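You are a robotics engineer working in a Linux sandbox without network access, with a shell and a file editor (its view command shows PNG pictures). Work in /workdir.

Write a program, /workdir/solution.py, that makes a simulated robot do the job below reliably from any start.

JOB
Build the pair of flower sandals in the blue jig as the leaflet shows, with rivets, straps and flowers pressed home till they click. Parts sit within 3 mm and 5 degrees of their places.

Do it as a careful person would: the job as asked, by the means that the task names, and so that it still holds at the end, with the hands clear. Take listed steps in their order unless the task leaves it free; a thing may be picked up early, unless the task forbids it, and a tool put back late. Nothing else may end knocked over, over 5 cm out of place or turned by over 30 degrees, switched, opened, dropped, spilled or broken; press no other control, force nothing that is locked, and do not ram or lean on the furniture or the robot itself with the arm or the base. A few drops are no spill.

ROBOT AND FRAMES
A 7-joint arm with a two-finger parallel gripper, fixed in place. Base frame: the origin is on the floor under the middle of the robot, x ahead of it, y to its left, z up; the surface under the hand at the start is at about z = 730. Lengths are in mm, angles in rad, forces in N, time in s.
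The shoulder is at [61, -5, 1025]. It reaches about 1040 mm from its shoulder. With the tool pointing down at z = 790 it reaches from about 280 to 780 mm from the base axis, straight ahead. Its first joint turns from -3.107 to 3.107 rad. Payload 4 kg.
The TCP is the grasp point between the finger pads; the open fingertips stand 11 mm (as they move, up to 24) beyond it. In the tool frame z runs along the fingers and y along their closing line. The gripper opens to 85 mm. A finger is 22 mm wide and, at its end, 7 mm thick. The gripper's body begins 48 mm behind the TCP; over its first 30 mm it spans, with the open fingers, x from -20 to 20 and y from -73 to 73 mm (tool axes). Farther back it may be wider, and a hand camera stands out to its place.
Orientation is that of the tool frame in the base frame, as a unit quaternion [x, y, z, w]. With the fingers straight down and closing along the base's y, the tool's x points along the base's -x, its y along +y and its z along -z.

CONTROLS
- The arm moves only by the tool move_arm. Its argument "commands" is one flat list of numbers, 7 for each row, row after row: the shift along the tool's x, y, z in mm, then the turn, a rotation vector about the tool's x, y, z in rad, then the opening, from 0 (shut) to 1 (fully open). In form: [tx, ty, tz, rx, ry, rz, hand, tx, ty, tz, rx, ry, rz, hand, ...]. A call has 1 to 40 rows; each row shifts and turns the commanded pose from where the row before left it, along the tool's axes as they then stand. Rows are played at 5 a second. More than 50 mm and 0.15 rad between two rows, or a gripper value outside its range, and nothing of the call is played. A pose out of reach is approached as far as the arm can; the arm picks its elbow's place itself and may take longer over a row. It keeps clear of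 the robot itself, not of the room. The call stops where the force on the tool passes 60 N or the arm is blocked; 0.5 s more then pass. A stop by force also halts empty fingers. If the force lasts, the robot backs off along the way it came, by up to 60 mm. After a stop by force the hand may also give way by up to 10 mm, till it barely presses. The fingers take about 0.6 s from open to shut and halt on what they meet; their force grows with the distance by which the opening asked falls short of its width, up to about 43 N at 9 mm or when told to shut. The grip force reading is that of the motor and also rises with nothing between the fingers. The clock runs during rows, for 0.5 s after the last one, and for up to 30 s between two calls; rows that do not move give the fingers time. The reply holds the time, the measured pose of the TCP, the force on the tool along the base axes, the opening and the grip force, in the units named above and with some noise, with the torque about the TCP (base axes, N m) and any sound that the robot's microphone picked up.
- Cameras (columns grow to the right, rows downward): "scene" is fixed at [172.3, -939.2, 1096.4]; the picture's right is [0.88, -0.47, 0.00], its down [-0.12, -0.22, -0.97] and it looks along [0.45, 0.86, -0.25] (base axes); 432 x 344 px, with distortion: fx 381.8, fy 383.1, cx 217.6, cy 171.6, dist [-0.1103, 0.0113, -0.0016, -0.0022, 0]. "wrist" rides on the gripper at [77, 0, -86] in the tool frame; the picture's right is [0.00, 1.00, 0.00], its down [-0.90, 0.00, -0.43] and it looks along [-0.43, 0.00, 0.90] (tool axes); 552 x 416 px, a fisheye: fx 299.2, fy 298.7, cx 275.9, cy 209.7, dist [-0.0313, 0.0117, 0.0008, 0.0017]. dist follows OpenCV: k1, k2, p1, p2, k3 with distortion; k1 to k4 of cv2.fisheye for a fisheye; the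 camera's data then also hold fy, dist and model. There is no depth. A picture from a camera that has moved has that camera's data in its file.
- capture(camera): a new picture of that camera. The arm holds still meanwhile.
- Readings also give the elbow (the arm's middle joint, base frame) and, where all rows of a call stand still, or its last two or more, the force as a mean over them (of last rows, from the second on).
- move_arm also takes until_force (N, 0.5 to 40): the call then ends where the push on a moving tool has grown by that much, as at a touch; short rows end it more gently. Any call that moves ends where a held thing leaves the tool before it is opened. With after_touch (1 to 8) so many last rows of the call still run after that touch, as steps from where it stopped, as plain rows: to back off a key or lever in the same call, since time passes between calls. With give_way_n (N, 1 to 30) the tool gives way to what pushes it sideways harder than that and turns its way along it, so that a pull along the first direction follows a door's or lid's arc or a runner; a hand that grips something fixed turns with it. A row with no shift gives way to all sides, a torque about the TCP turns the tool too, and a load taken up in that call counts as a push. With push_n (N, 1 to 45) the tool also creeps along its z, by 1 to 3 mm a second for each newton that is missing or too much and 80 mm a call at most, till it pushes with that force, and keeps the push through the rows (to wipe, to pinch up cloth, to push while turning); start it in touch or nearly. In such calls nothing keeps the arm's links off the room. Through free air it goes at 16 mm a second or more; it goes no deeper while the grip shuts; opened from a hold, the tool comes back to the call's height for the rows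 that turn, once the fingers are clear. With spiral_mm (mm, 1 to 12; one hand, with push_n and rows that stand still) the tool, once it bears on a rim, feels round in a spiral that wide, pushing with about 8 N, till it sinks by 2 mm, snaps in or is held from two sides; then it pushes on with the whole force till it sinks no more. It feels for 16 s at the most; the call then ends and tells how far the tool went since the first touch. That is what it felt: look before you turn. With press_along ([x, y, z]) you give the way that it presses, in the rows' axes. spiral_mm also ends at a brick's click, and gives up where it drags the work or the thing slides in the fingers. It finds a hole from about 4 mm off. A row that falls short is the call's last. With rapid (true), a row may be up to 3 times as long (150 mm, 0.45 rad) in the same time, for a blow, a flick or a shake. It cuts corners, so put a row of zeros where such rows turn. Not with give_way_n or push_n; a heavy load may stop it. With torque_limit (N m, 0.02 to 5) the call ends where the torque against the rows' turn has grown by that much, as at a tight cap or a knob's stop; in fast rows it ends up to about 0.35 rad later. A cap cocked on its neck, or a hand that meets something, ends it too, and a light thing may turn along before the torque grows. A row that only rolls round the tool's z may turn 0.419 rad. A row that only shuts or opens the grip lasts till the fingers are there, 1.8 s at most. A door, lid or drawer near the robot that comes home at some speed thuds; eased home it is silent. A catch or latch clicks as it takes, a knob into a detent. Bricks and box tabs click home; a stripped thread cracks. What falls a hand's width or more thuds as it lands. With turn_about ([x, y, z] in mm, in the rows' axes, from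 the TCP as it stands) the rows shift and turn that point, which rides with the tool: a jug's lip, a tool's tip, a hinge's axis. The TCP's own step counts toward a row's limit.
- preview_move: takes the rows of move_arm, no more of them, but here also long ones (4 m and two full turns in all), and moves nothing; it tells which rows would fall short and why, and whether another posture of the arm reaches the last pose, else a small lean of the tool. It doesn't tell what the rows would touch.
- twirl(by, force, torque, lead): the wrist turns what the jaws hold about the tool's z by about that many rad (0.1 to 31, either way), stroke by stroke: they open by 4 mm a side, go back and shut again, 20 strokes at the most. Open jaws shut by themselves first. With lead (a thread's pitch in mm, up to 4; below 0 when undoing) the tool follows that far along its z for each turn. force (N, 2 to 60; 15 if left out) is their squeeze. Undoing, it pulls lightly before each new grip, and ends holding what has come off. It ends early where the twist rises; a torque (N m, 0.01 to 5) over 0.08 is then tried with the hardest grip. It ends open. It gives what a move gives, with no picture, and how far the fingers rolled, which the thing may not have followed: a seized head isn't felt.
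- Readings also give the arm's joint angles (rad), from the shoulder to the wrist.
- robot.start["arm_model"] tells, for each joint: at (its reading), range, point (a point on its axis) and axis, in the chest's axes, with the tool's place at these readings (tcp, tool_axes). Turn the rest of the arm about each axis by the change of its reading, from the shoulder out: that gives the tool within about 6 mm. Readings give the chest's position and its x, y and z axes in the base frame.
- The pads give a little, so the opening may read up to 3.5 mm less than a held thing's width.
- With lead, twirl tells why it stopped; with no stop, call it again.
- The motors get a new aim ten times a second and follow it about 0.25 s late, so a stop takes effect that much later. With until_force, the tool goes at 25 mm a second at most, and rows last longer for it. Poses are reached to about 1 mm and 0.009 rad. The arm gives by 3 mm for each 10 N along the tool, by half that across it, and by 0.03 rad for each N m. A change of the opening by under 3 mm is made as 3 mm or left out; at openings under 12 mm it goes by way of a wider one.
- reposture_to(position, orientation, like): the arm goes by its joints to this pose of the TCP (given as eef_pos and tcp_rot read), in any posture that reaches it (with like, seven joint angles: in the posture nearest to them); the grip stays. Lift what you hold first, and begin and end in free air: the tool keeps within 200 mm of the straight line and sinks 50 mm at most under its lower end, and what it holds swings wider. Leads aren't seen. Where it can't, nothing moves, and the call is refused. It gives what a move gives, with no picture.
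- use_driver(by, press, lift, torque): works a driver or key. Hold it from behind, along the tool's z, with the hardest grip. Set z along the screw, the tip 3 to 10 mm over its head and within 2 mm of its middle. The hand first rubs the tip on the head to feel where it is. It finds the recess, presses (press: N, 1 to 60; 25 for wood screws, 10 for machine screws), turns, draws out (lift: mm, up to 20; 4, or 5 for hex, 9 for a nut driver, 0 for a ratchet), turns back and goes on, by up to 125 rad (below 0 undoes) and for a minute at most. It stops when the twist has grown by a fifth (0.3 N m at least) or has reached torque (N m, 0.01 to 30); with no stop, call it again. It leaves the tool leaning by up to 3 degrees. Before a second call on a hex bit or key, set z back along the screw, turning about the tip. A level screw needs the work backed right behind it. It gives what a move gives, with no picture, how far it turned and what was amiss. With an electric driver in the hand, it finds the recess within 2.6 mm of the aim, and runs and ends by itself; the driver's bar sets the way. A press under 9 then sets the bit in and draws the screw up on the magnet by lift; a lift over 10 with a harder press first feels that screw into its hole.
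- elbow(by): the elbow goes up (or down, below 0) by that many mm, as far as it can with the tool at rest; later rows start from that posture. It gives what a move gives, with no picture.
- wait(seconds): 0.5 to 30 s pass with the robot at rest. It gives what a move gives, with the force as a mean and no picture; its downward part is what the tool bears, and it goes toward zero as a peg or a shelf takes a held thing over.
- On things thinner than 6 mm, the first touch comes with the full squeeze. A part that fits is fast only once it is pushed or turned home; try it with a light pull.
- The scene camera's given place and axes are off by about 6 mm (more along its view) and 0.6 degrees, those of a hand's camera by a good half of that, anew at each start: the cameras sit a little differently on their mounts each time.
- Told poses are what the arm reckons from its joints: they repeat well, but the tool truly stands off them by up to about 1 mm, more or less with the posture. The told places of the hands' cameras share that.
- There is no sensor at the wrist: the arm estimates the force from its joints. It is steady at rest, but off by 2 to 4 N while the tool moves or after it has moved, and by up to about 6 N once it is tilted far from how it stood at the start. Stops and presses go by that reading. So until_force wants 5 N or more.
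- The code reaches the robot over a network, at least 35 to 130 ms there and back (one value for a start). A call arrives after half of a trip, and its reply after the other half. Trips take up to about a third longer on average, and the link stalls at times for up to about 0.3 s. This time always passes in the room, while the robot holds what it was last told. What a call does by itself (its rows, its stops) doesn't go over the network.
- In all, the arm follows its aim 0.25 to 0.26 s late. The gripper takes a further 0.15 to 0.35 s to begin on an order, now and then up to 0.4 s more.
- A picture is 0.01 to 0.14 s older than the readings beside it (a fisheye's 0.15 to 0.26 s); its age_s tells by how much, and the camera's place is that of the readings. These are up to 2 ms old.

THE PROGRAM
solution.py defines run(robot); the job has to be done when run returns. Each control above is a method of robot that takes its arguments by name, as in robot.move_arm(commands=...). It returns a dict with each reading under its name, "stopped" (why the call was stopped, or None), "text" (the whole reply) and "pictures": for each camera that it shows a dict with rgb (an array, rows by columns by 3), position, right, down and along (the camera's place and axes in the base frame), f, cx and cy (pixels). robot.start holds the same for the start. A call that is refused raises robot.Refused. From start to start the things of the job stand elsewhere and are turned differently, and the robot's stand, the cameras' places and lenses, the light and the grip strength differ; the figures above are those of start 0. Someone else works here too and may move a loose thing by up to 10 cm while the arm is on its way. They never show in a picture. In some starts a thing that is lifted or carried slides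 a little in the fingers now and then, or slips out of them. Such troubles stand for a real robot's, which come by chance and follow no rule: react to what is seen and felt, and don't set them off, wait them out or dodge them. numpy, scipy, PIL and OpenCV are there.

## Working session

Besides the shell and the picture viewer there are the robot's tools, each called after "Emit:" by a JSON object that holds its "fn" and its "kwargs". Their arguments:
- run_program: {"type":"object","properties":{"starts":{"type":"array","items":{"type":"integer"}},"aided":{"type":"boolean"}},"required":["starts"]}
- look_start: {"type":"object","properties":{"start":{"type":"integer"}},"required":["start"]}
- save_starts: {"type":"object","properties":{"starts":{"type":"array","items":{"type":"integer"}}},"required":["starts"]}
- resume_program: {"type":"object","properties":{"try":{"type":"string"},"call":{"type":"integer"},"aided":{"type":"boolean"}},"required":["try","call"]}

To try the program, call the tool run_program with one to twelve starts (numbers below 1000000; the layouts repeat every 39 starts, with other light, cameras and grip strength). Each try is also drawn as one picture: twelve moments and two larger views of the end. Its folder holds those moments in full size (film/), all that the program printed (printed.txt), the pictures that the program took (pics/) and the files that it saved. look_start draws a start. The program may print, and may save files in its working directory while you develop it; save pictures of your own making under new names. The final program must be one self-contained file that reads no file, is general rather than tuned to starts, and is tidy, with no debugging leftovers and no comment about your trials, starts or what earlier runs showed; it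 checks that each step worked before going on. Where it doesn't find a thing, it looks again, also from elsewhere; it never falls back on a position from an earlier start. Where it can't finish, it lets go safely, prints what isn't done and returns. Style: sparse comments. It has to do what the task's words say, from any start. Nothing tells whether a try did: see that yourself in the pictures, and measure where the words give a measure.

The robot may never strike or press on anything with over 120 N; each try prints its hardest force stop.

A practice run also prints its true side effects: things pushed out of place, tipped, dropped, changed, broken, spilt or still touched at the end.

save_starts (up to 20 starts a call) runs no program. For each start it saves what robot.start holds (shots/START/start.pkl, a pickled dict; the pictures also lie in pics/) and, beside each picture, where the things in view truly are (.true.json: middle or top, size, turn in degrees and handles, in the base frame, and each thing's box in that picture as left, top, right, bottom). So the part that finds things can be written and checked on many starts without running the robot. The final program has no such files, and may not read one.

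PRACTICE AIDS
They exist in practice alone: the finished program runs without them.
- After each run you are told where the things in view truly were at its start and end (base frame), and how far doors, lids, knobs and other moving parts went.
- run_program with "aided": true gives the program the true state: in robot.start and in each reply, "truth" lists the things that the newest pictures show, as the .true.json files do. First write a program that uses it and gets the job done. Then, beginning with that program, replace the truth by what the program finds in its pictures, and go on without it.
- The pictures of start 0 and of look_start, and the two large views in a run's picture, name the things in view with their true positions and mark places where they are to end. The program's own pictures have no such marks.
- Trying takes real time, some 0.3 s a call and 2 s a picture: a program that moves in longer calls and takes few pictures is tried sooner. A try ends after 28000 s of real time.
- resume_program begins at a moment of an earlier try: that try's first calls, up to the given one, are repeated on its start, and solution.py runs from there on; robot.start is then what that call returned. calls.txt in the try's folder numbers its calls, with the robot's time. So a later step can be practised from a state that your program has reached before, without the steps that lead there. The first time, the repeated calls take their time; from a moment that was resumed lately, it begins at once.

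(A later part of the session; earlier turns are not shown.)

```bash
cd /workdir; python3 build.py && python3 /tmp/unused.py; cat src/a_geom.py src/b_mesh.py; sed -n 1,72p src/e_parts.py; grep -n "#" solution.py | cut -c1-150; grep -n "open(\|import \|print(" solution.py
```

```text
unused def __str__ 1697
141
"""Builds the pair of flower sandals in the jig, guided by the hand camera."""
import collections
import contextlib
import copy
import dataclasses
import functools
import itertools

import cv2
import numpy as np
from scipy import ndimage
from scipy.interpolate import CubicSpline
from scipy.optimize import least_squares
from scipy.spatial.transform import Rotation

EX, EY, EZ = np.eye(3)


# ---------------------------------------------------------------- poses

def unit(v):
    v = np.asarray(v, float)
    return v / np.maximum(np.linalg.norm(v, axis=-1, keepdims=True), 1e-12)


def cross(a, b):
    return a[..., [1, 2, 0]] * b[..., [2, 0, 1]] - a[..., [2, 0, 1]] * b[..., [1, 2, 0]]


def rotation(w):
    angle = np.sqrt(np.dot(w, w))
    if angle < 1e-12:
        return np.eye(3)
    x, y, z = np.asarray(w) / angle
    K = np.array([[0, -z, y], [z, 0, -x], [-y, x, 0]])
    return np.eye(3) + np.sin(angle) * K + (1 - np.cos(angle)) * K @ K


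def rotations(axis, angles):
    K = np.cross(np.eye(3), axis)
    angles = np.asarray(angles, float)[..., None, None]
    return np.eye(3) + np.sin(angles) * K + (1 - np.cos(angles)) * (K @ K)


def rotvec(R):
    return Rotation.from_matrix(R).as_rotvec()


def pose(p=(0, 0, 0), R=None):
    T = np.eye(4)
    T[:3, 3] = p
    if R is not None:
        T[:3, :3] = R
    return T


def shift(x=0.0, y=0.0, z=0.0):
    return pose((x, y, z))


def turn(axis, degrees):
    return pose(R=rotation(np.radians(degrees) * np.asarray(axis, float)))


def inv(T):
    return pose(-T[:3, :3].T @ T[:3, 3], T[:3, :3].T)


def apply(T, P):
    return np.asarray(P, float) @ T[:3, :3].T + T[:3, 3]


def nudge(T, d):
    """T shifted by d[:3] and turned about its own origin by d[3:], in outer axes."""
    return pose(T[:3, 3] + d[:3], rotation(d[3:]) @ T[:3, :3])


def gap(A, B):
    """The nudge that takes A to B."""
    return np.r_[B[:3, 3] - A[:3, 3], rotvec(B[:3, :3] @ A[:3, :3].T)]


def apart(A, B):
    d = gap(A, B)
    return np.linalg.norm(d[:3]), np.degrees(np.linalg.norm(d[3:]))


def divided(poses, length, angle):
    """Steps along straight lines from the first pose through the others."""
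    steps = []
    for A, B in zip(poses, poses[1:]):
        d = gap(A, B)
        n = int(np.ceil(max(np.linalg.norm(d[:3]) / length, np.linalg.norm(d[3:]) / angle, 1e-6)))
        steps += [nudge(A, d * (k + 1) / n) for k in range(n)]
    return steps


def heading(v):
    return np.degrees(np.arctan2(v[1], v[0]))


def tilt(T):
    return np.degrees(np.arccos(np.clip(T[2, 2], -1, 1)))


def bearing(degrees):
    return np.array([np.cos(np.radians(degrees)), np.sin(np.radians(degrees)), 0.0])


# ---------------------------------------------------------------- meshes

class Mesh:
    """Triangles, with points along the edges that can show in a picture; tint is what sets its colour apart."""

    def __init__(self, solids, spacing=2.0, marks=(), tint=None, only_marks=False):
        self.tint = tint
        verts, tris, edges, count = [], [], [], 0
        for rings, caps in solids:
            rings = np.asarray(rings, float)
            n, m = rings.shape[:2]
            index = count + np.arange(n * m).reshape(n, m)
            verts += [rings.reshape(-1, 3), rings[[0, -1]].mean(1)]
            count += n * m + 2
            faces = [(index[i, j], index[i, (j + 1) % m], index[i + 1, (j + 1) % m], index[i + 1, j])
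                     for i in range(n - 1) for j in range(m)]
            if caps:
                faces += [(index[0, (j + 1) % m], index[0, j], count - 2) for j in range(m)]
                faces += [(index[-1, j], index[-1, (j + 1) % m], count - 1) for j in range(m)]
            V = np.vstack(verts)
            sides = {}
            for f in faces:
                normal = unit(cross(V[f[2]] - V[f[0]], V[f[-1]] - V[f[1]]) if len(f) == 4
                              else cross(V[f[1]] - V[f[0]], V[f[2]] - V[f[0]]))
                tris += [(f[0], f[k], f[k + 1]) for k in range(1, len(f) - 1)]
                for a, b in zip(f, f[1:] + f[:1]):
                    sides.setdefault((min(a, b), max(a, b)), []).append((a, b, normal))
            edges += [(*s[0], s[1][2]) for s in sides.values() if len(s) == 2 and s[0][2] @ s[1][2] < 0.9999]
        edges = [] if only_marks else edges
        for loop in marks:
            loop = np.asarray(loop, float)
            verts.append(loop)
            for j in range(len(loop)):
                a, b = (j + 1) % len(loop), j
                edges.append((count + a, count + b, EZ, unit(cross(loop[b] - loop[a], -EZ))))
            count += len(loop)
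        self.V, self.tris, self.spacing = np.vstack(verts), np.array(tris), spacing
        a, b, n1, n2 = (np.array(c) for c in zip(*edges))
        length = np.linalg.norm(self.V[b] - self.V[a], axis=1)
        reps = np.maximum(1, np.round(length / spacing)).astype(int)
        pick = np.repeat(np.arange(len(a)), reps)
        self.a, self.b, self.n1, self.n2 = a[pick], b[pick], n1[pick], n2[pick]
        self.along = np.concatenate([(np.arange(r) + 0.5) / r for r in reps])[:, None]
        self.weight = np.minimum(1, (length / reps)[pick] / spacing)
        self.sharp = np.sum(self.n1 * self.n2, 1) < 0.5
        self.P = self.V[self.a] * (1 - self.along) + self.V[self.b] * self.along
        self.tangent = unit(self.V[self.b] - self.V[self.a])
        self.centre = (self.V.min(0) + self.V.max(0)) / 2
        self.radius = np.linalg.norm(self.V - self.centre, axis=1).max()

    def surface(self):
        """Points spread over the faces, about one to the square millimetre."""
        A, B, C = (self.V[self.tris[:, k]] for k in range(3))
        total = np.cumsum(np.linalg.norm(cross(B - A, C - A), axis=1) / 2)
        n = np.arange(int(total[-1]))
        face = np.searchsorted(total, n)
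        u, v = np.sqrt(n * 0.7548777 % 1)[:, None], (n * 0.5698403 % 1)[:, None]
        return np.vstack([A[face] * (1 - u) + u * (B[face] * v + C[face] * (1 - v)), self.P])

    def narrowed(self, share):
        mesh, scale = copy.copy(self), np.array([1, share, 1])
        mesh.V, mesh.P, mesh.tangent = self.V * scale, self.P * scale, unit(self.tangent * scale)
        mesh.n1, mesh.n2 = unit(self.n1 / scale), unit(self.n2 / scale)
        return mesh

    def hides(self, eye, P, slack=0.6):
        """Which of the points lie behind the mesh as seen from eye, all in its own frame."""
        A, B, C = (self.V[self.tris[:, k]] - eye for k in range(3))
        N = cross(B - A, C - A)
        depth = np.sum(N * A, 1)
        front = depth < 0
        A, B, C, N, depth = A[front], B[front], C[front], N[front], depth[front]
        D = P - eye
        D = (D * (1 - slack / np.linalg.norm(D, axis=1, keepdims=True))).T
        inside = (cross(A, B) @ D <= 0) & (cross(B, C) @ D <= 0) & (cross(C, A) @ D <= 0)
        return np.any(inside & (N @ D < depth[:, None]), 0)

    def edges_from(self, eye):
        """Indices of the edge points seen from eye, and for each whether its first face shows."""
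        D = unit(eye - self.P)
        f1, f2 = np.sum(D * self.n1, 1), np.sum(D * self.n2, 1)
        index = np.flatnonzero((f1 * f2 < 0) | (self.sharp & (f1 + f2 > 0)))
        index = index[~self.hides(eye, self.P[index])]
        return index, f1[index], f2[index]

    def brighter_side(self, index, f1, f2, up):
        """+1 where the first face should be the brighter side of an edge, -1 for the second, 0 if unclear."""
        lit = [np.where(f > 0.1, np.maximum(n[index] @ up, 0), 0) for f, n in ((f1, self.n1), (f2, self.n2))]
        return np.where(np.abs(lit[0] - lit[1]) > 0.45, np.sign(lit[0] - lit[1]), 0)


def ring(xy, z):
    return np.c_[xy, np.full(len(xy), z)]


def circle(radius, at=(0, 0), n=20):
    t = np.arange(n) * 2 * np.pi / n
    return np.c_[np.cos(t), np.sin(t)] * radius + at


def rectangle(x, y, length, width):
    return np.array([[1, -1], [1, 1], [-1, 1], [-1, -1]]) * (length / 2, width / 2) + (x, y)


def prism(xy, z0, z1):
    return [ring(xy, z0), ring(xy, z1)], True


def lathe(profile, at=(0, 0), n=20):
    return [ring(circle(r, at, n), z) for r, z in profile], True


def smooth(points, n, closed=True):
    points = np.asarray(points, float)
    if closed:
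        points = np.vstack([points, points[:1]])
    s = np.r_[0, np.cumsum(np.linalg.norm(np.diff(points, axis=0), axis=1))]
    curve = CubicSpline(s, points, bc_type='periodic' if closed else 'natural')
    return curve(np.linspace(0, s[-1], n, endpoint=not closed))


def normals(xy, closed=True):
    t = unit(np.roll(xy, -1, 0) - np.roll(xy, 1, 0) if closed else np.gradient(xy, axis=0))
    return np.c_[t[:, 1], -t[:, 0]]


def mirrored(xy, side):
    return xy if side > 0 else (xy * (1, -1))[::-1]


# ---------------------------------------------------------------- the kit
# Part frames: x toward the toe, y to the left, z up, origin underneath. Side is +1 left, -1 right.

SOLE = np.array([
    (-62.9, 0.8), (-59.9, -11.1), (-50.4, -19.0), (-38.6, -22.6), (-26.3, -23.3), (-14.0, -21.2), (-1.8, -21.2),
    (9.8, -25.8), (21.4, -29.7), (33.8, -30.6), (46.0, -29.0), (57.9, -25.5), (67.2, -17.6), (69.8, -5.4),
    (66.0, 6.2), (57.3, 15.1), (47.3, 22.3), (36.3, 27.8), (24.2, 30.2), (11.9, 28.7), (-0.2, 26.1),
    (-12.4, 24.6), (-24.8, 24.5), (-37.1, 23.1), (-48.9, 19.6), (-59.0, 12.4)])
RIM = np.array([
    (-65.6, 35.1), (-52.5, 24.8), (-36.2, 21.0), (-19.7, 19.1), (-3.0, 17.2), (13.6, 14.9), (30.2, 14.1),
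    (46.8, 16.1), (62.0, 23.2), (68.8, 38.0), (64.9, 54.1), (52.9, 65.8), (38.7, 74.7), (22.8, 79.2),
    (6.1, 78.0), (-10.5, 75.8), (-27.1, 74.1), (-43.6, 71.5), (-59.1, 65.2), (-68.1, 51.6)])
POCKET = (-3.2, 46.8)
POST = 36.8
LAYER = 8.0
# x, y, half the distance between the two slots, their length
SLOTS = {'heel strap': (-32.9, 0.0, 17.2, 12.9), 'instep strap': (-3.0, 2.0, 17.2, 14.8),
         'toe strap': (30.9, -1.6, 22.9, 16.8)}
# The fixed things, from the middle of the jig's top.
JIG_TOP = 753.0
BOARD_Z, BENCH_Z = -14.0, -23.0
BOARD = (-256, 120, 442)
BLOCK = (-141.5, 370)
PEG = (-200.2, 55)
YELLOW, PINK = np.array([1, 0, -1]), np.array([1, -1, 0])


def sole_mesh(kind, side):
    solids, holes = [prism(mirrored(smooth(SOLE, 64), side), 0, LAYER)], []
    for x, top in ((-POST, 32), (POST, 28)):
        if kind == 'outsole':
            solids.append(lathe([(4, LAYER), (4, top - 1.5), (3, top)], (x, 0), 12))
        else:
            holes.append(circle(4.45, (x, 0), 12))
    if kind == 'footbed':
        holes += [rectangle(x, side * y + s * half, length, 4) for x, y, half, length in SLOTS.values() for s in (1, -1)]
    return Mesh(solids, 2.5, [ring(hole, LAYER) for hole in holes])


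def midsole_face(side):
    """From close by, the yellow face inside its teal border is what stands out."""
    outline = mirrored(smooth(SOLE, 64), side)
    face = [(outline - 1.85 * normals(outline))[::-1], circle(4.75, (-POST, 0), 16), circle(4.75, (POST, 0), 16)]
    return Mesh([prism(outline, 0, LAYER)], 2.0, [ring(loop, LAYER) for loop in face], YELLOW, only_marks=True)


def jig_mesh():
    solids = [prism(rectangle(0, 0, 173.7, 193.1), BOARD_Z, 0)]
    for side in (1, -1):
        inner = mirrored(smooth(RIM, 56), side)
        outer = inner + 2.7 * normals(inner)
        solids.append(([ring(outer, 0), ring(outer, 4.3), ring(inner, 4.3), ring(inner, 0)], False))
    return Mesh(solids, 3.0)


def band(path, low, high, order):
    n = 1.68 * normals(path, False)
    corners = [np.c_[path + s * n, edge] for s, edge in ((-1, low), (-1, high), (1, high), (1, low))]
    return np.stack(corners, 1)[..., order], True


def tabs(half, width, height):
    return [([ring(rectangle(0, s * half, width - 1.4, 2.4), 0), ring(rectangle(0, s * half, width, 3.36), 1.5),
              ring(rectangle(0, s * half, width, 3.36), height)], True) for s in (1, -1)]


def arch_mesh(profile, tab, widths, extra=(), tint=None):
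    profile = np.array(profile)
    path = smooth(np.vstack([profile, profile[-2::-1] * (-1, 1)]), 23, False)
    width = np.interp(path[:, 1], (8, path[:, 1].max()), widths)
    return Mesh([band(path, -width / 2, width / 2, [2, 0, 1]), *tabs(profile[0, 0], tab, 8), *extra], tint=tint)

19:# ---------------------------------------------------------------- poses
110:# ---------------------------------------------------------------- meshes
241:# ---------------------------------------------------------------- pictures
337:# ---------------------------------------------------------------- fitting edges
433:# ---------------------------------------------------------------- searching
522:# ---------------------------------------------------------------- the kit
523:# Part frames: x toward the toe, y to the left, z up, origin underneath. Side is +1 left, -1 right.
537:# x, y, half the distance between the two slots, their length
540:# The fixed things, from the middle of the jig's top.
624:    patches: list           # where the pads may take it: x, half length, z low, z high
625:    entry: float            # the height over its seat at which it meets the work
626:    press: tuple            # the height and the opening of the fingertips that press it home
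627:    short: float = 1.5      # the height over its seat at which it is let go
628:    rests: tuple = (0,)     # how it can lie: degrees tilted back about y
629:    turns: int = 1          # how many turns about z look alike; 0 if round
630:    squash: float = 0.0     # how much narrower it gets in the grip
632:    clasped: bool = False   # it has no top to press on, and is pushed home in the grip
635:    spins: tuple = (0,)     # the degrees by which it may have rolled between the fingers
689:# ---------------------------------------------------------------- the arm
854:# ---------------------------------------------------------------- the bench
1003:# ---------------------------------------------------------------- finding things
1222:# ---------------------------------------------------------------- grasps and regrasps
1503:# ---------------------------------------------------------------- moving over the bench
1677:# ---------------------------------------------------------------- the job
1690:    shunned: list = dataclasses.field(default_factory=list)     # grasps that came to nothing
1730:    # ---- looking
1876:    # ---- handling
2:import collections
3:import contextlib
4:import copy
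5:import dataclasses
6:import functools
7:import itertools
9:import cv2
10:import numpy as np
11:from scipy import ndimage
12:from scipy.interpolate import CubicSpline
13:from scipy.optimize import least_squares
14:from scipy.spatial.transform import Rotation
2039:            print('One part was not heard to click home.')
2156:        print(f"Stopped: {why}. Not done: {', '.join(map(str, steps))}.")
```

```bash
cd /workdir && cp -r src src_v9 && cp solution.py solution_v9_clean.py && md5sum solution.py
```

```text
eb64cc5bcf9b205705212afe5686240c  solution.py
```

Emit:
{"fn": "run_program", "kwargs": {"starts": [148,149,150,151,152,153,154,155,157,158,159,161]}}

```text
start 148: the program ran to its end; ended at 1148 s after 915 calls; force stops 0; side effects: none; picture: runs/048_start148/film.png
truly, at the start (base frame, mm): left outsole middle [735.0, 325.0, 755.0], turned -90.0 degrees; left midsole middle [764.0, 420.0, 743.0], turned -98.0 degrees; left footbed middle [670.0, 607.0, 742.0], turned 1.0 degrees; heel cushion middle [520.0, 210.0, 749.0], turned -90.0 degrees; right outsole middle [735.0, -15.0, 755.0], turned -90.0 degrees; right midsole middle [735.0, -115.0, 743.0], turned -90.0 degrees; right footbed middle [625.0, -284.0, 743.0], turned 93.0 degrees; heel cushion middle [520.0, 100.0, 749.0], turned -90.0 degrees; sole rivet middle [563.0, 283.0, 743.0], turned 52.0 degrees; sole rivet middle [635.0, 337.0, 743.0], turned -79.0 degrees; toe strap middle [593.0, 337.0, 748.0], turned -102.0 degrees; flower button middle [459.0, 91.0, 741.0], turned 33.0 degrees; instep strap middle [463.0, 251.0, 744.0], turned -30.0 degrees; heel strap middle [606.0, 459.0, 747.0], turned 89.0 degrees; sole rivet middle [601.0, 165.0, 743.0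], turned 113.0 degrees; sole rivet middle [613.0, -52.0, 743.0], turned -163.0 degrees
truly, at the end (base frame, mm): left outsole middle [722.0, 202.0, 769.0], turned -91.0 degrees; left midsole middle [722.0, 202.0, 765.0], turned -91.0 degrees; left footbed middle [722.0, 203.0, 773.0], turned -91.0 degrees; heel cushion middle [682.0, 203.0, 779.0], turned -99.0 degrees; right outsole middle [722.0, 109.0, 769.0], turned -90.0 degrees; right midsole middle [722.0, 109.0, 765.0], turned -90.0 degrees; right footbed middle [722.0, 109.0, 773.0], turned -90.0 degrees; heel cushion middle [682.0, 109.0, 779.0], turned -150.0 degrees; toe strap middle [750.0, 201.0, 788.0], turned 90.0 degrees; flower button middle [750.0, 201.0, 809.0], turned 31.0 degrees; instep strap middle [716.0, 107.0, 792.0], turned -90.0 degrees; heel strap middle [675.0, 203.0, 789.0], turned -90.0 degrees; sole rivet middle [681.0, 203.0, 785.0], turned 24.0 degrees; sole rivet middle [681.0, 109.0, 785.0], turned 168.0 degrees; toe strap middle [750.0, 111.0, 788.0], turned -90.0 degrees; flower button middle [750.0, 111.0, 809.0], turned 91.0 degrees

start 149: the program ran to its end; ended at 945 s after 738 calls; force stops 0; side effects: none; picture: runs/048_start149/film.png
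truly, at the start (base frame, mm): left outsole middle [635.0, 275.0, 755.0], turned -90.0 degrees; left midsole middle [608.0, 374.0, 743.0], turned 92.0 degrees; left footbed middle [667.0, 529.0, 743.0], turned -179.0 degrees; heel cushion middle [420.0, 160.0, 749.0], turned -90.0 degrees; right outsole middle [635.0, -65.0, 755.0], turned -90.0 degrees; right midsole middle [635.0, -165.0, 743.0], turned -90.0 degrees; right footbed middle [646.0, -287.0, 743.0], turned 64.0 degrees; heel cushion middle [420.0, 50.0, 749.0], turned -90.0 degrees; sole rivet middle [461.0, 279.0, 743.0], turned -115.0 degrees; sole rivet middle [509.0, 108.0, 743.0], turned -29.0 degrees; toe strap middle [483.0, 225.0, 748.0], turned -99.0 degrees; flower button middle [393.0, 2.0, 745.0], turned 12.0 degrees; instep strap middle [403.0, 380.0, 747.0], turned -164.0 degrees; heel strap middle [585.0, 554.0, 741.0], turned -128.0 degrees; sole rivet middle [539.0, -46.0, 743.0], turned 103.0 degrees; sole rivet middle [436.0, 218.0, 743.0], turned -118.0 degrees
truly, at the end (base frame, mm): left outsole middle [620.0, 152.0, 769.0], turned -89.0 degrees; left midsole middle [620.0, 152.0, 765.0], turned -89.0 degrees; left footbed middle [620.0, 152.0, 773.0], turned -89.0 degrees; heel cushion middle [580.0, 152.0, 779.0], turned -116.0 degrees; right outsole middle [621.0, 59.0, 769.0], turned -90.0 degrees; right midsole middle [622.0, 59.0, 765.0], turned -89.0 degrees; right footbed middle [622.0, 59.0, 773.0], turned -89.0 degrees; heel cushion middle [581.0, 58.0, 779.0], turned -149.0 degrees; sole rivet middle [580.0, 152.0, 785.0], turned -60.0 degrees; toe strap middle [648.0, 151.0, 788.0], turned -89.0 degrees; flower button middle [648.0, 151.0, 809.0], turned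 32.0 degrees; instep strap middle [614.0, 154.0, 792.0], turned -89.0 degrees; heel strap middle [574.0, 58.0, 789.0], turned -89.0 degrees; sole rivet middle [581.0, 58.0, 785.0], turned 74.0 degrees; toe strap middle [649.0, 61.0, 788.0], turned -89.0 degrees; flower button middle [649.0, 61.0, 809.0], turned 151.0 degrees

start 150: the program ran to its end; ended at 1119 s after 829 calls; force stops 0; side effects: none; picture: runs/048_start150/film.png
truly, at the start (base frame, mm): left outsole middle [685.0, 275.0, 755.0], turned -90.0 degrees; left midsole middle [685.0, 375.0, 743.0], turned -90.0 degrees; left footbed middle [645.0, 511.0, 743.0], turned -24.0 degrees; heel cushion middle [470.0, 160.0, 749.0], turned -90.0 degrees; right outsole middle [685.0, -65.0, 755.0], turned -90.0 degrees; right midsole middle [685.0, -165.0, 743.0], turned -90.0 degrees; right footbed middle [724.0, -294.0, 743.0], turned 73.0 degrees; heel cushion middle [470.0, 50.0, 749.0], turned -90.0 degrees; sole rivet middle [539.0, -102.0, 743.0], turned -92.0 degrees; sole rivet middle [509.0, 245.0, 743.0], turned 175.0 degrees; toe strap middle [584.0, 309.0, 748.0], turned 95.0 degrees; flower button middle [450.0, 300.0, 745.0], turned -40.0 degrees; instep strap middle [516.0, 375.0, 747.0], turned 68.0 degrees; heel strap middle [762.0, 554.0, 741.0], turned -129.0 degrees; sole rivet middle [524.0, 200.0, 743.0], turned -135.0 degrees; sole rivet middle [588.0, -40.0, 743.0], turned 96.0 degrees
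truly, at the end (base frame, mm): left outsole middle [672.0, 152.0, 769.0], turned -91.0 degrees; left midsole middle [672.0, 152.0, 765.0], turned -90.0 degrees; left footbed middle [672.0, 152.0, 773.0], turned -91.0 degrees; heel cushion middle [631.0, 153.0, 779.0], turned -93.0 degrees; right outsole middle [671.0, 57.0, 769.0], turned -90.0 degrees; right midsole middle [672.0, 57.0, 765.0], turned -90.0 degrees; right footbed middle [672.0, 57.0, 773.0], turned -90.0 degrees; heel cushion middle [631.0, 57.0, 779.0], turned -157.0 degrees; toe strap middle [700.0, 150.0, 788.0], turned -91.0 degrees; flower button middle [700.0, 150.0, 809.0], turned -150.0 degrees; instep strap middle [666.0, 154.0, 792.0], turned -91.0 degrees; heel strap middle [624.0, 57.0, 789.0], turned -90.0 degrees; sole rivet middle [631.0, 153.0, 785.0], turned -136.0 degrees; sole rivet middle [631.0, 57.0, 785.0], turned 94.0 degrees; toe strap middle [699.0, 59.0, 788.0], turned 89.0 degrees; flower button middle [699.0, 59.0, 809.0], turned -89.0 degrees

start 151: the program ran to its end; ended at 924 s after 735 calls; force stops 0; side effects: none; picture: runs/048_start151/film.png
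truly, at the start (base frame, mm): left outsole middle [585.0, 225.0, 755.0], turned -90.0 degrees; left midsole middle [585.0, 325.0, 743.0], turned -90.0 degrees; left footbed middle [533.0, 459.0, 743.0], turned 129.0 degrees; heel cushion middle [370.0, 110.0, 749.0], turned -90.0 degrees; right outsole middle [585.0, -115.0, 755.0], turned -90.0 degrees; right midsole middle [585.0, -215.0, 743.0], turned -90.0 degrees; right footbed middle [532.0, -398.0, 741.0], turned -100.0 degrees; heel cushion middle [370.0, 0.0, 749.0], turned -90.0 degrees; sole rivet middle [439.0, 78.0, 743.0], turned -36.0 degrees; sole rivet middle [440.0, 139.0, 743.0], turned -166.0 degrees; toe strap middle [388.0, 213.0, 748.0], turned 69.0 degrees; flower button middle [321.0, 48.0, 745.0], turned -83.0 degrees; instep strap middle [360.0, 283.0, 747.0], turned 111.0 degrees; heel strap middle [404.0, 477.0, 747.0], turned -114.0 degrees; sole rivet middle [393.0, 42.0, 743.0], turned -108.0 degrees; sole rivet middle [448.0, 18.0, 743.0], turned 60.0 degrees
truly, at the end (base frame, mm): left outsole middle [572.0, 102.0, 769.0], turned -91.0 degrees; left midsole middle [572.0, 102.0, 765.0], turned -91.0 degrees; left footbed middle [572.0, 102.0, 773.0], turned -91.0 degrees; heel cushion middle [531.0, 103.0, 779.0], turned 27.0 degrees; right outsole middle [571.0, 8.0, 769.0], turned -90.0 degrees; right midsole middle [571.0, 8.0, 765.0], turned -91.0 degrees; right footbed middle [572.0, 8.0, 773.0], turned -90.0 degrees; heel cushion middle [531.0, 9.0, 779.0], turned -156.0 degrees; sole rivet middle [531.0, 103.0, 785.0], turned -68.0 degrees; toe strap middle [600.0, 100.0, 788.0], turned -91.0 degrees; flower button middle [600.0, 100.0, 809.0], turned -91.0 degrees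; instep strap middle [566.0, 104.0, 792.0], turned 89.0 degrees; heel strap middle [525.0, 103.0, 789.0], turned -91.0 degrees; sole rivet middle [531.0, 8.0, 785.0], turned 30.0 degrees; toe strap middle [600.0, 10.0, 788.0], turned -90.0 degrees; flower button middle [600.0, 10.0, 809.0], turned -31.0 degrees

start 152: the program ran to its end; ended at 896 s after 720 calls; force stops 0; side effects: none; picture: runs/048_start152/film.png
truly, at the start (base frame, mm): left outsole middle [685.0, 175.0, 755.0], turned -90.0 degrees; left midsole middle [685.0, 275.0, 743.0], turned -90.0 degrees; left footbed middle [695.0, 431.0, 743.0], turned -80.0 degrees; heel cushion middle [470.0, 60.0, 749.0], turned -90.0 degrees; right outsole middle [685.0, -165.0, 755.0], turned -90.0 degrees; right midsole middle [685.0, -265.0, 743.0], turned -90.0 degrees; right footbed middle [690.0, -381.0, 743.0], turned -79.0 degrees; heel cushion middle [470.0, -50.0, 749.0], turned -90.0 degrees; sole rivet middle [537.0, 60.0, 743.0], turned 113.0 degrees; sole rivet middle [590.0, 202.0, 743.0], turned -51.0 degrees; toe strap middle [575.0, 153.0, 748.0], turned -144.0 degrees; flower button middle [407.0, 230.0, 738.0], turned -128.0 degrees; instep strap middle [535.0, 233.0, 747.0], turned -179.0 degrees; heel strap middle [536.0, 311.0, 747.0], turned -131.0 degrees; sole rivet middle [542.0, -185.0, 743.0], turned 107.0 degrees; sole rivet middle [536.0, -44.0, 743.0], turned 107.0 degrees
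truly, at the end (base frame, mm): left outsole middle [671.0, 52.0, 769.0], turned -90.0 degrees; left midsole middle [672.0, 52.0, 765.0], turned -90.0 degrees; left footbed middle [672.0, 53.0, 773.0], turned -90.0 degrees; heel cushion middle [631.0, 52.0, 779.0], turned -116.0 degrees; right outsole middle [671.0, -41.0, 769.0], turned -90.0 degrees; right midsole middle [672.0, -41.0, 765.0], turned -90.0 degrees; right footbed middle [672.0, -41.0, 773.0], turned -90.0 degrees; heel cushion middle [631.0, -41.0, 779.0], turned -89.0 degrees; sole rivet middle [631.0, 52.0, 785.0], turned 28.0 degrees; toe strap middle [699.0, 51.0, 788.0], turned -90.0 degrees; flower button middle [699.0, -39.0, 809.0], turned -90.0 degrees; instep strap middle [665.0, 55.0, 792.0], turned -89.0 degrees; heel strap middle [624.0, 53.0, 789.0], turned -90.0 degrees; sole rivet middle [631.0, -41.0, 785.0], turned 48.0 degrees; toe strap middle [699.0, -39.0, 788.0], turned -90.0 degrees; flower button middle [699.0, 51.0, 809.0], turned -89.0 degrees

start 153: the program ran to its end; ended at 992 s after 735 calls; force stops 0; side effects: none; picture: runs/048_start153/film.png
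truly, at the start (base frame, mm): left outsole middle [585.0, 325.0, 755.0], turned -90.0 degrees; left midsole middle [585.0, 425.0, 743.0], turned -90.0 degrees; left footbed middle [618.0, 533.0, 743.0], turned 106.0 degrees; heel cushion middle [370.0, 210.0, 749.0], turned -90.0 degrees; right outsole middle [560.0, -11.0, 755.0], turned 91.0 degrees; right midsole middle [585.0, -115.0, 743.0], turned -90.0 degrees; right footbed middle [612.0, -246.0, 743.0], turned 179.0 degrees; heel cushion middle [370.0, 100.0, 749.0], turned -90.0 degrees; sole rivet middle [376.0, 46.0, 743.0], turned -71.0 degrees; sole rivet middle [413.0, 85.0, 743.0], turned 14.0 degrees; toe strap middle [490.0, 339.0, 748.0], turned 88.0 degrees; flower button middle [475.0, 419.0, 745.0], turned 153.0 degrees; instep strap middle [322.0, 322.0, 747.0], turned -26.0 degrees; heel strap middle [434.0, 611.0, 741.0], turned -145.0 degrees; sole rivet middle [682.0, 243.0, 743.0], turned -129.0 degrees; sole rivet middle [391.0, 140.0, 743.0], turned 97.0 degrees
truly, at the end (base frame, mm): left outsole middle [572.0, 202.0, 769.0], turned -91.0 degrees; left midsole middle [572.0, 203.0, 765.0], turned -91.0 degrees; left footbed middle [572.0, 202.0, 773.0], turned -90.0 degrees; heel cushion middle [531.0, 203.0, 779.0], turned -89.0 degrees; right outsole middle [571.0, 109.0, 769.0], turned -90.0 degrees; right midsole middle [572.0, 109.0, 765.0], turned -90.0 degrees; right footbed middle [571.0, 109.0, 773.0], turned -90.0 degrees; heel cushion middle [531.0, 109.0, 779.0], turned -3.0 degrees; sole rivet middle [531.0, 108.0, 785.0], turned -17.0 degrees; toe strap middle [600.0, 201.0, 788.0], turned -90.0 degrees; flower button middle [600.0, 201.0, 809.0], turned 89.0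 degrees; instep strap middle [566.0, 205.0, 792.0], turned -91.0 degrees; heel strap middle [525.0, 203.0, 789.0], turned -90.0 degrees; sole rivet middle [531.0, 203.0, 785.0], turned 63.0 degrees; toe strap middle [599.0, 111.0, 788.0], turned -89.0 degrees; flower button middle [599.0, 111.0, 809.0], turned 31.0 degrees

start 154: the program ran to its end; ended at 1006 s after 795 calls; force stops 0; side effects: none; picture: runs/048_start154/film.png
truly, at the start (base frame, mm): left outsole middle [585.0, 375.0, 755.0], turned -90.0 degrees; left midsole middle [533.0, 479.0, 743.0], turned 75.0 degrees; left footbed middle [601.0, 583.0, 743.0], turned 76.0 degrees; heel cushion middle [370.0, 260.0, 749.0], turned -90.0 degrees; right outsole middle [585.0, 35.0, 755.0], turned -90.0 degrees; right midsole middle [585.0, -65.0, 743.0], turned -90.0 degrees; right footbed middle [399.0, -244.0, 742.0], turned 20.0 degrees; heel cushion middle [370.0, 150.0, 749.0], turned -90.0 degrees; sole rivet middle [440.0, 372.0, 743.0], turned 150.0 degrees; sole rivet middle [493.0, 371.0, 743.0], turned -104.0 degrees; toe strap middle [450.0, 171.0, 748.0], turned 48.0 degrees; flower button middle [393.0, 484.0, 745.0], turned -167.0 degrees; instep strap middle [331.0, 461.0, 747.0], turned -154.0 degrees; heel strap middle [480.0, 675.0, 738.0], turned -34.0 degrees; sole rivet middle [418.0, 94.0, 743.0], turned 121.0 degrees; sole rivet middle [495.0, 36.0, 743.0], turned -150.0 degrees
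truly, at the end (base frame, mm): left outsole middle [572.0, 252.0, 769.0], turned -91.0 degrees; left midsole middle [572.0, 252.0, 765.0], turned -91.0 degrees; left footbed middle [572.0, 252.0, 773.0], turned -91.0 degrees; heel cushion middle [532.0, 253.0, 779.0], turned -91.0 degrees; right outsole middle [572.0, 159.0, 769.0], turned -90.0 degrees; right midsole middle [571.0, 159.0, 765.0], turned -90.0 degrees; right footbed middle [572.0, 159.0, 773.0], turned -90.0 degrees; heel cushion middle [531.0, 159.0, 779.0], turned -93.0 degrees; sole rivet middle [531.0, 253.0, 785.0], turned -106.0 degrees; toe strap middle [600.0, 251.0, 788.0], turned -91.0 degrees; flower button middle [600.0, 160.0, 809.0], turned 31.0 degrees; instep strap middle [566.0, 255.0, 792.0], turned -91.0 degrees; heel strap middle [525.0, 253.0, 789.0], turned -91.0 degrees; sole rivet middle [531.0, 158.0, 785.0], turned -120.0 degrees; toe strap middle [600.0, 160.0, 788.0], turned -90.0 degrees; flower button middle [600.0, 251.0, 809.0], turned 89.0 degrees

start 155: the program ran to its end; ended at 1064 s after 908 calls; force stops 0; side effects: none; picture: runs/048_start155/film.png
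truly, at the start (base frame, mm): left outsole middle [735.0, 275.0, 755.0], turned -90.0 degrees; left midsole middle [735.0, 375.0, 743.0], turned -90.0 degrees; left footbed middle [788.0, 536.0, 743.0], turned 162.0 degrees; heel cushion middle [520.0, 160.0, 749.0], turned -90.0 degrees; right outsole middle [735.0, -65.0, 755.0], turned -90.0 degrees; right midsole middle [735.0, -165.0, 743.0], turned -90.0 degrees; right footbed middle [660.0, -254.0, 743.0], turned -94.0 degrees; heel cushion middle [520.0, 50.0, 749.0], turned -90.0 degrees; sole rivet middle [527.0, 313.0, 743.0], turned -166.0 degrees; sole rivet middle [566.0, 266.0, 743.0], turned 133.0 degrees; toe strap middle [605.0, 275.0, 758.0], turned -90.0 degrees; flower button middle [485.0, 371.0, 745.0], turned -99.0 degrees; instep strap middle [473.0, 275.0, 747.0], turned -76.0 degrees; heel strap middle [515.0, 490.0, 747.0], turned -112.0 degrees; sole rivet middle [591.0, 150.0, 743.0], turned -10.0 degrees; sole rivet middle [560.0, 6.0, 743.0], turned 70.0 degrees
truly, at the end (base frame, mm): left outsole middle [722.0, 152.0, 769.0], turned -91.0 degrees; left midsole middle [722.0, 153.0, 765.0], turned -91.0 degrees; left footbed middle [722.0, 153.0, 773.0], turned -91.0 degrees; heel cushion middle [682.0, 153.0, 779.0], turned -60.0 degrees; right midsole middle [722.0, 59.0, 765.0], turned -90.0 degrees; right footbed middle [722.0, 59.0, 773.0], turned -90.0 degrees; heel cushion middle [681.0, 60.0, 779.0], turned -178.0 degrees; toe strap middle [750.0, 61.0, 788.0], turned -90.0 degrees; flower button middle [750.0, 61.0, 809.0], turned -31.0 degrees; instep strap middle [716.0, 155.0, 792.0], turned -91.0 degrees; heel strap middle [675.0, 154.0, 789.0], turned -91.0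 degrees; sole rivet middle [681.0, 153.0, 785.0], turned 51.0 degrees; sole rivet middle [681.0, 59.0, 785.0], turned 39.0 degrees; toe strap middle [750.0, 151.0, 788.0], turned -91.0 degrees; flower button middle [750.0, 151.0, 809.0], turned 149.0 degrees; instep strap middle [716.0, 57.0, 792.0], turned -90.0 degrees

start 157: the program ran to its end; ended at 934 s after 725 calls; force stops 0; side effects: none; picture: runs/048_start157/film.png
truly, at the start (base frame, mm): left outsole middle [585.0, 225.0, 755.0], turned -90.0 degrees; left midsole middle [585.0, 325.0, 743.0], turned -90.0 degrees; left footbed middle [585.0, 425.0, 743.0], turned -90.0 degrees; heel cushion middle [370.0, 110.0, 749.0], turned -90.0 degrees; right outsole middle [585.0, -115.0, 755.0], turned -90.0 degrees; right midsole middle [559.0, -205.0, 743.0], turned 93.0 degrees; right footbed middle [378.0, -319.0, 743.0], turned -10.0 degrees; heel cushion middle [370.0, 0.0, 749.0], turned -90.0 degrees; sole rivet middle [460.0, 121.0, 743.0], turned -176.0 degrees; sole rivet middle [389.0, 150.0, 743.0], turned 78.0 degrees; toe strap middle [384.0, 55.0, 748.0], turned 170.0 degrees; flower button middle [338.0, 328.0, 745.0], turned 97.0 degrees; instep strap middle [332.0, 283.0, 747.0], turned -19.0 degrees; heel strap middle [446.0, 454.0, 747.0], turned 14.0 degrees; sole rivet middle [453.0, 208.0, 743.0], turned -158.0 degrees; sole rivet middle [398.0, -40.0, 743.0], turned -33.0 degrees
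truly, at the end (base frame, mm): left outsole middle [571.0, 101.0, 769.0], turned -90.0 degrees; left midsole middle [572.0, 101.0, 765.0], turned -89.0 degrees; left footbed middle [572.0, 101.0, 773.0], turned -90.0 degrees; heel cushion middle [531.0, 101.0, 779.0], turned -31.0 degrees; right outsole middle [572.0, 8.0, 769.0], turned -89.0 degrees; right midsole middle [572.0, 8.0, 765.0], turned -89.0 degrees; right footbed middle [571.0, 8.0, 773.0], turned -90.0 degrees; heel cushion middle [531.0, 8.0, 779.0], turned -158.0 degrees; sole rivet middle [531.0, 102.0, 785.0], turned 156.0 degrees; toe strap middle [599.0, 100.0, 788.0], turned -90.0 degrees; flower button middle [599.0, 9.0, 809.0], turned 90.0 degrees; instep strap middle [565.0, 103.0, 792.0], turned -91.0 degrees; heel strap middle [525.0, 101.0, 789.0], turned -90.0 degrees; sole rivet middle [531.0, 7.0, 785.0], turned 85.0 degrees; toe strap middle [599.0, 9.0, 788.0], turned -90.0 degrees; flower button middle [599.0, 100.0, 809.0], turned 30.0 degrees

start 158: the program ran to its end; ended at 1132 s after 949 calls; force stops 0; side effects: none; picture: runs/048_start158/film.png
truly, at the start (base frame, mm): left outsole middle [585.0, 175.0, 755.0], turned -90.0 degrees; left midsole middle [585.0, 275.0, 743.0], turned -90.0 degrees; left footbed middle [609.0, 390.0, 743.0], turned 4.0 degrees; heel cushion middle [370.0, 60.0, 749.0], turned -90.0 degrees; right outsole middle [585.0, -165.0, 755.0], turned -90.0 degrees; right midsole middle [538.0, -266.0, 743.0], turned 113.0 degrees; right footbed middle [535.0, -454.0, 741.0], turned -31.0 degrees; heel cushion middle [370.0, -50.0, 749.0], turned -90.0 degrees; sole rivet middle [471.0, 137.0, 743.0], turned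 53.0 degrees; sole rivet middle [469.0, -186.0, 743.0], turned 99.0 degrees; toe strap middle [401.0, 127.0, 748.0], turned -5.0 degrees; flower button middle [309.0, -104.0, 741.0], turned -153.0 degrees; instep strap middle [386.0, 272.0, 747.0], turned 20.0 degrees; heel strap middle [412.0, 416.0, 747.0], turned -123.0 degrees; sole rivet middle [443.0, 69.0, 743.0], turned -16.0 degrees; sole rivet middle [430.0, -75.0, 743.0], turned -90.0 degrees
truly, at the end (base frame, mm): left outsole middle [571.0, 52.0, 769.0], turned -90.0 degrees; left midsole middle [572.0, 52.0, 765.0], turned -90.0 degrees; left footbed middle [572.0, 52.0, 773.0], turned -90.0 degrees; heel cushion middle [531.0, 52.0, 779.0], turned -167.0 degrees; right outsole middle [571.0, -41.0, 769.0], turned -90.0 degrees; right midsole middle [572.0, -41.0, 765.0], turned -91.0 degrees; right footbed middle [572.0, -41.0, 773.0], turned -91.0 degrees; heel cushion middle [531.0, -41.0, 779.0], turned 179.0 degrees; toe strap middle [599.0, 50.0, 788.0], turned -90.0 degrees; flower button middle [599.0, 50.0, 809.0], turned 90.0 degrees; instep strap middle [565.0, -43.0, 792.0], turned -90.0 degrees; heel strap middle [525.0, 52.0, 789.0], turned -90.0 degrees; sole rivet middle [531.0, 52.0, 785.0], turned -80.0 degrees; sole rivet middle [531.0, -41.0, 785.0], turned 63.0 degrees; toe strap middle [600.0, -40.0, 788.0], turned -91.0 degrees; flower button middle [600.0, -40.0, 809.0], turned -151.0 degrees

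start 159: the program ran to its end; ended at 1418 s after 1214 calls; force stops 0; side effects: none; picture: runs/048_start159/film.png
truly, at the start (base frame, mm): left outsole middle [685.0, 225.0, 755.0], turned -90.0 degrees; left midsole middle [685.0, 325.0, 743.0], turned -90.0 degrees; left footbed middle [466.0, 418.0, 743.0], turned -175.0 degrees; heel cushion middle [470.0, 110.0, 749.0], turned -90.0 degrees; right outsole middle [685.0, -115.0, 755.0], turned -90.0 degrees; right midsole middle [685.0, -215.0, 743.0], turned -90.0 degrees; right footbed middle [599.0, -399.0, 741.0], turned 77.0 degrees; heel cushion middle [470.0, 0.0, 749.0], turned -90.0 degrees; sole rivet middle [549.0, 84.0, 743.0], turned -130.0 degrees; sole rivet middle [501.0, 191.0, 743.0], turned -89.0 degrees; toe strap middle [545.0, 172.0, 748.0], turned -62.0 degrees; flower button middle [547.0, 308.0, 745.0], turned -155.0 degrees; instep strap middle [420.0, 301.0, 747.0], turned -35.0 degrees; heel strap middle [677.0, 431.0, 747.0], turned -169.0 degrees; sole rivet middle [594.0, 264.0, 743.0], turned -152.0 degrees; sole rivet middle [592.0, -121.0, 743.0], turned 132.0 degrees
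truly, at the end (base frame, mm): left outsole middle [672.0, 102.0, 769.0], turned -91.0 degrees; left midsole middle [673.0, 102.0, 765.0], turned -91.0 degrees; left footbed middle [673.0, 102.0, 773.0], turned -91.0 degrees; heel cushion middle [632.0, 103.0, 779.0], turned -27.0 degrees; right outsole middle [672.0, 8.0, 769.0], turned -89.0 degrees; right midsole middle [673.0, 8.0, 765.0], turned -89.0 degrees; right footbed middle [673.0, 8.0, 773.0], turned -90.0 degrees; heel cushion middle [632.0, 7.0, 779.0], turned -135.0 degrees; sole rivet middle [632.0, 103.0, 785.0], turned 107.0 degrees; toe strap middle [700.0, 101.0, 788.0], turned -91.0 degrees; flower button middle [700.0, 101.0, 809.0], turned 150.0 degrees; instep strap middle [666.0, 105.0, 792.0], turned -91.0 degrees; heel strap middle [625.0, 103.0, 789.0], turned -91.0 degrees; sole rivet middle [632.0, 7.0, 785.0], turned -80.0 degrees; toe strap middle [700.0, 9.0, 788.0], turned -90.0 degrees; flower button middle [700.0, 9.0, 809.0], turned 92.0 degrees

start 161: the program ran to its end; ended at 826 s after 663 calls; force stops 0; side effects: none; picture: runs/048_start161/film.png
truly, at the start (base frame, mm): left outsole middle [635.0, 275.0, 755.0], turned -90.0 degrees; left midsole middle [635.0, 375.0, 743.0], turned -90.0 degrees; left footbed middle [622.0, 497.0, 743.0], turned -162.0 degrees; heel cushion middle [420.0, 160.0, 749.0], turned -90.0 degrees; right outsole middle [635.0, -65.0, 755.0], turned -90.0 degrees; right midsole middle [635.0, -165.0, 743.0], turned -90.0 degrees; right footbed middle [565.0, -357.0, 741.0], turned -172.0 degrees; heel cushion middle [420.0, 50.0, 749.0], turned -90.0 degrees; sole rivet middle [462.0, 267.0, 743.0],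 turned 98.0 degrees; sole rivet middle [458.0, 193.0, 743.0], turned -87.0 degrees; toe strap middle [505.0, 275.0, 758.0], turned -90.0 degrees; flower button middle [396.0, 325.0, 745.0], turned -83.0 degrees; instep strap middle [486.0, 372.0, 747.0], turned -52.0 degrees; heel strap middle [404.0, 471.0, 747.0], turned 174.0 degrees; sole rivet middle [510.0, 58.0, 743.0], turned 75.0 degrees; sole rivet middle [438.0, 114.0, 743.0], turned 28.0 degrees
truly, at the end (base frame, mm): left outsole middle [621.0, 152.0, 769.0], turned -90.0 degrees; left midsole middle [622.0, 152.0, 765.0], turned -90.0 degrees; left footbed middle [622.0, 152.0, 773.0], turned -90.0 degrees; heel cushion middle [581.0, 153.0, 779.0], turned -150.0 degrees; right outsole middle [621.0, 59.0, 769.0], turned -91.0 degrees; right midsole middle [622.0, 59.0, 765.0], turned -91.0 degrees; right footbed middle [622.0, 59.0, 773.0], turned -91.0 degrees; heel cushion middle [581.0, 59.0, 779.0], turned -147.0 degrees; toe strap middle [649.0, 151.0, 788.0], turned -90.0 degrees; flower button middle [649.0, 151.0, 809.0], turned -150.0 degrees; instep strap middle [615.0, 154.0, 792.0], turned -89.0 degrees; heel strap middle [575.0, 152.0, 789.0], turned -89.0 degrees; sole rivet middle [581.0, 153.0, 785.0], turned 72.0 degrees; sole rivet middle [581.0, 59.0, 785.0], turned -3.0 degrees; toe strap middle [649.0, 60.0, 788.0], turned -91.0 degrees; flower button middle [649.0, 60.0, 809.0], turned 30.0 degrees
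```

```bash
cd /workdir; wc -c runs/048_*/printed.txt; ls runs/048_start159 runs/048_start159/film | head -40; ls runs/048_start159/pics | tail -4; head -5 runs/048_start159/calls.txt; cut -d' ' -f2- runs/048_start159/calls.txt | sed 's/[0-9.]\+/N/g' | sort | uniq -c | sort -rn | head
```

```text
0 runs/048_start148/printed.txt
0 runs/048_start149/printed.txt
0 runs/048_start150/printed.txt
0 runs/048_start151/printed.txt
0 runs/048_start152/printed.txt
0 runs/048_start153/printed.txt
0 runs/048_start154/printed.txt
0 runs/048_start155/printed.txt
0 runs/048_start157/printed.txt
0 runs/048_start158/printed.txt
0 runs/048_start159/printed.txt
0 runs/048_start161/printed.txt
0 total
runs/048_start159:
calls.txt
film
film.png
pics
printed.txt
solution.py

runs/048_start159/film:
00_0s.png
01_38s.png
02_105s.png
03_148s.png
04_244s.png
05_340s.png
06_517s.png
07_708s.png
08_876s.png
09_1023s.png
10_1265s.png
11_1418s.png
992_wrist.json
992_wrist.png
995_wrist.json
995_wrist.png
1 5.8 s move_arm
2 6.6 s move_arm
3 6.6 s capture
4 10.1 s move_arm
5 10.9 s move_arm
   1052 N s move_arm
    162 N s capture
```

View /workdir/runs/048_start159/film.png

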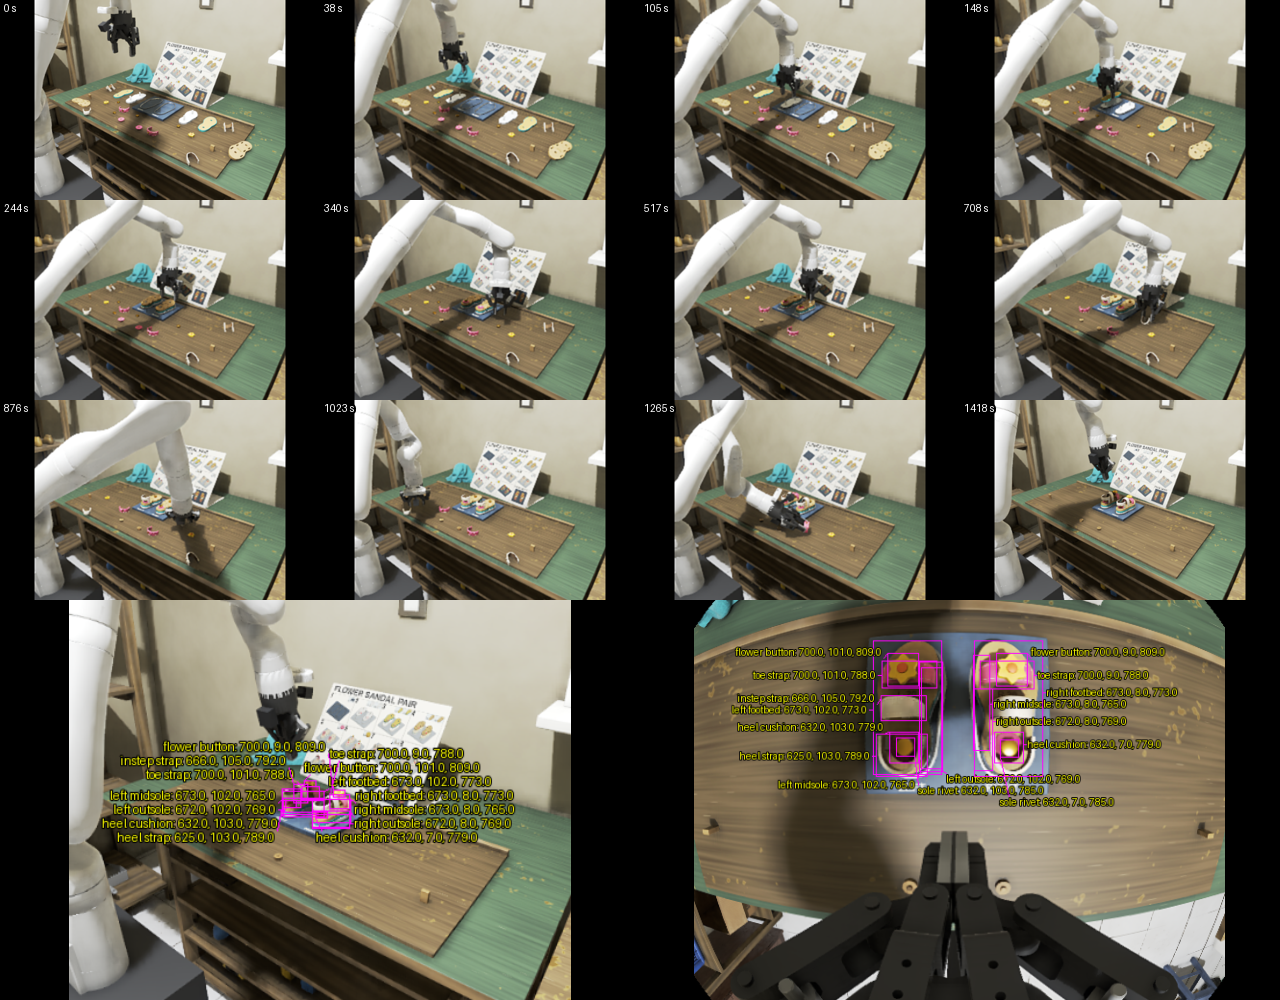

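```bash
cd /workdir && cat > t47.py <<'E'
import cv2,glob,numpy as np,os
T=[]
for d in sorted(glob.glob('runs/048_*')):
    a=cv2.imread(d+'/film.png')[610:830,800:1100]
    last=max(glob.glob(d+'/pics/*_wrist.png'),key=lambda p:int(os.path.basename(p).split('_')[0]))
    b=cv2.imread(last)[::-1,::-1][60:330,140:470]
    t=np.hstack([cv2.resize(a,(300,220)),cv2.resize(b,(269,220))]); cv2.putText(t,d[-3:],(4,18),0,0.6,(255,255,255),2); T.append(t)
cv2.imwrite('/tmp/e.png',np.vstack([np.hstack(T[i:i+3]) for i in range(0,12,3)]))
d='runs/048_start159'
P=sorted(glob.glob(d+'/pics/*_wrist.png'),key=lambda p:int(os.path.basename(p).split('_')[0]))
print(len(P))
C=[l.split() for l in open(d+'/calls.txt') if 'capture' in l]
T=[]
for p,c in zip(P[-len(C):],C):
    if 400<float(c[1])<1000:
        t=cv2.resize(cv2.imread(p)[::-1,::-1][70:330,146:406],(150,150)); cv2.putText(t,c[1],(2,12),0,0.4,(0,255,255),1); T.append(t)
T+=[T[0]*0]*(-len(T)%11)
cv2.imwrite('/tmp/m.png',np.vstack([np.hstack(T[i:i+11]) for i in range(0,len(T),11)]))
E
python3 t47.py
```

```text
163
```

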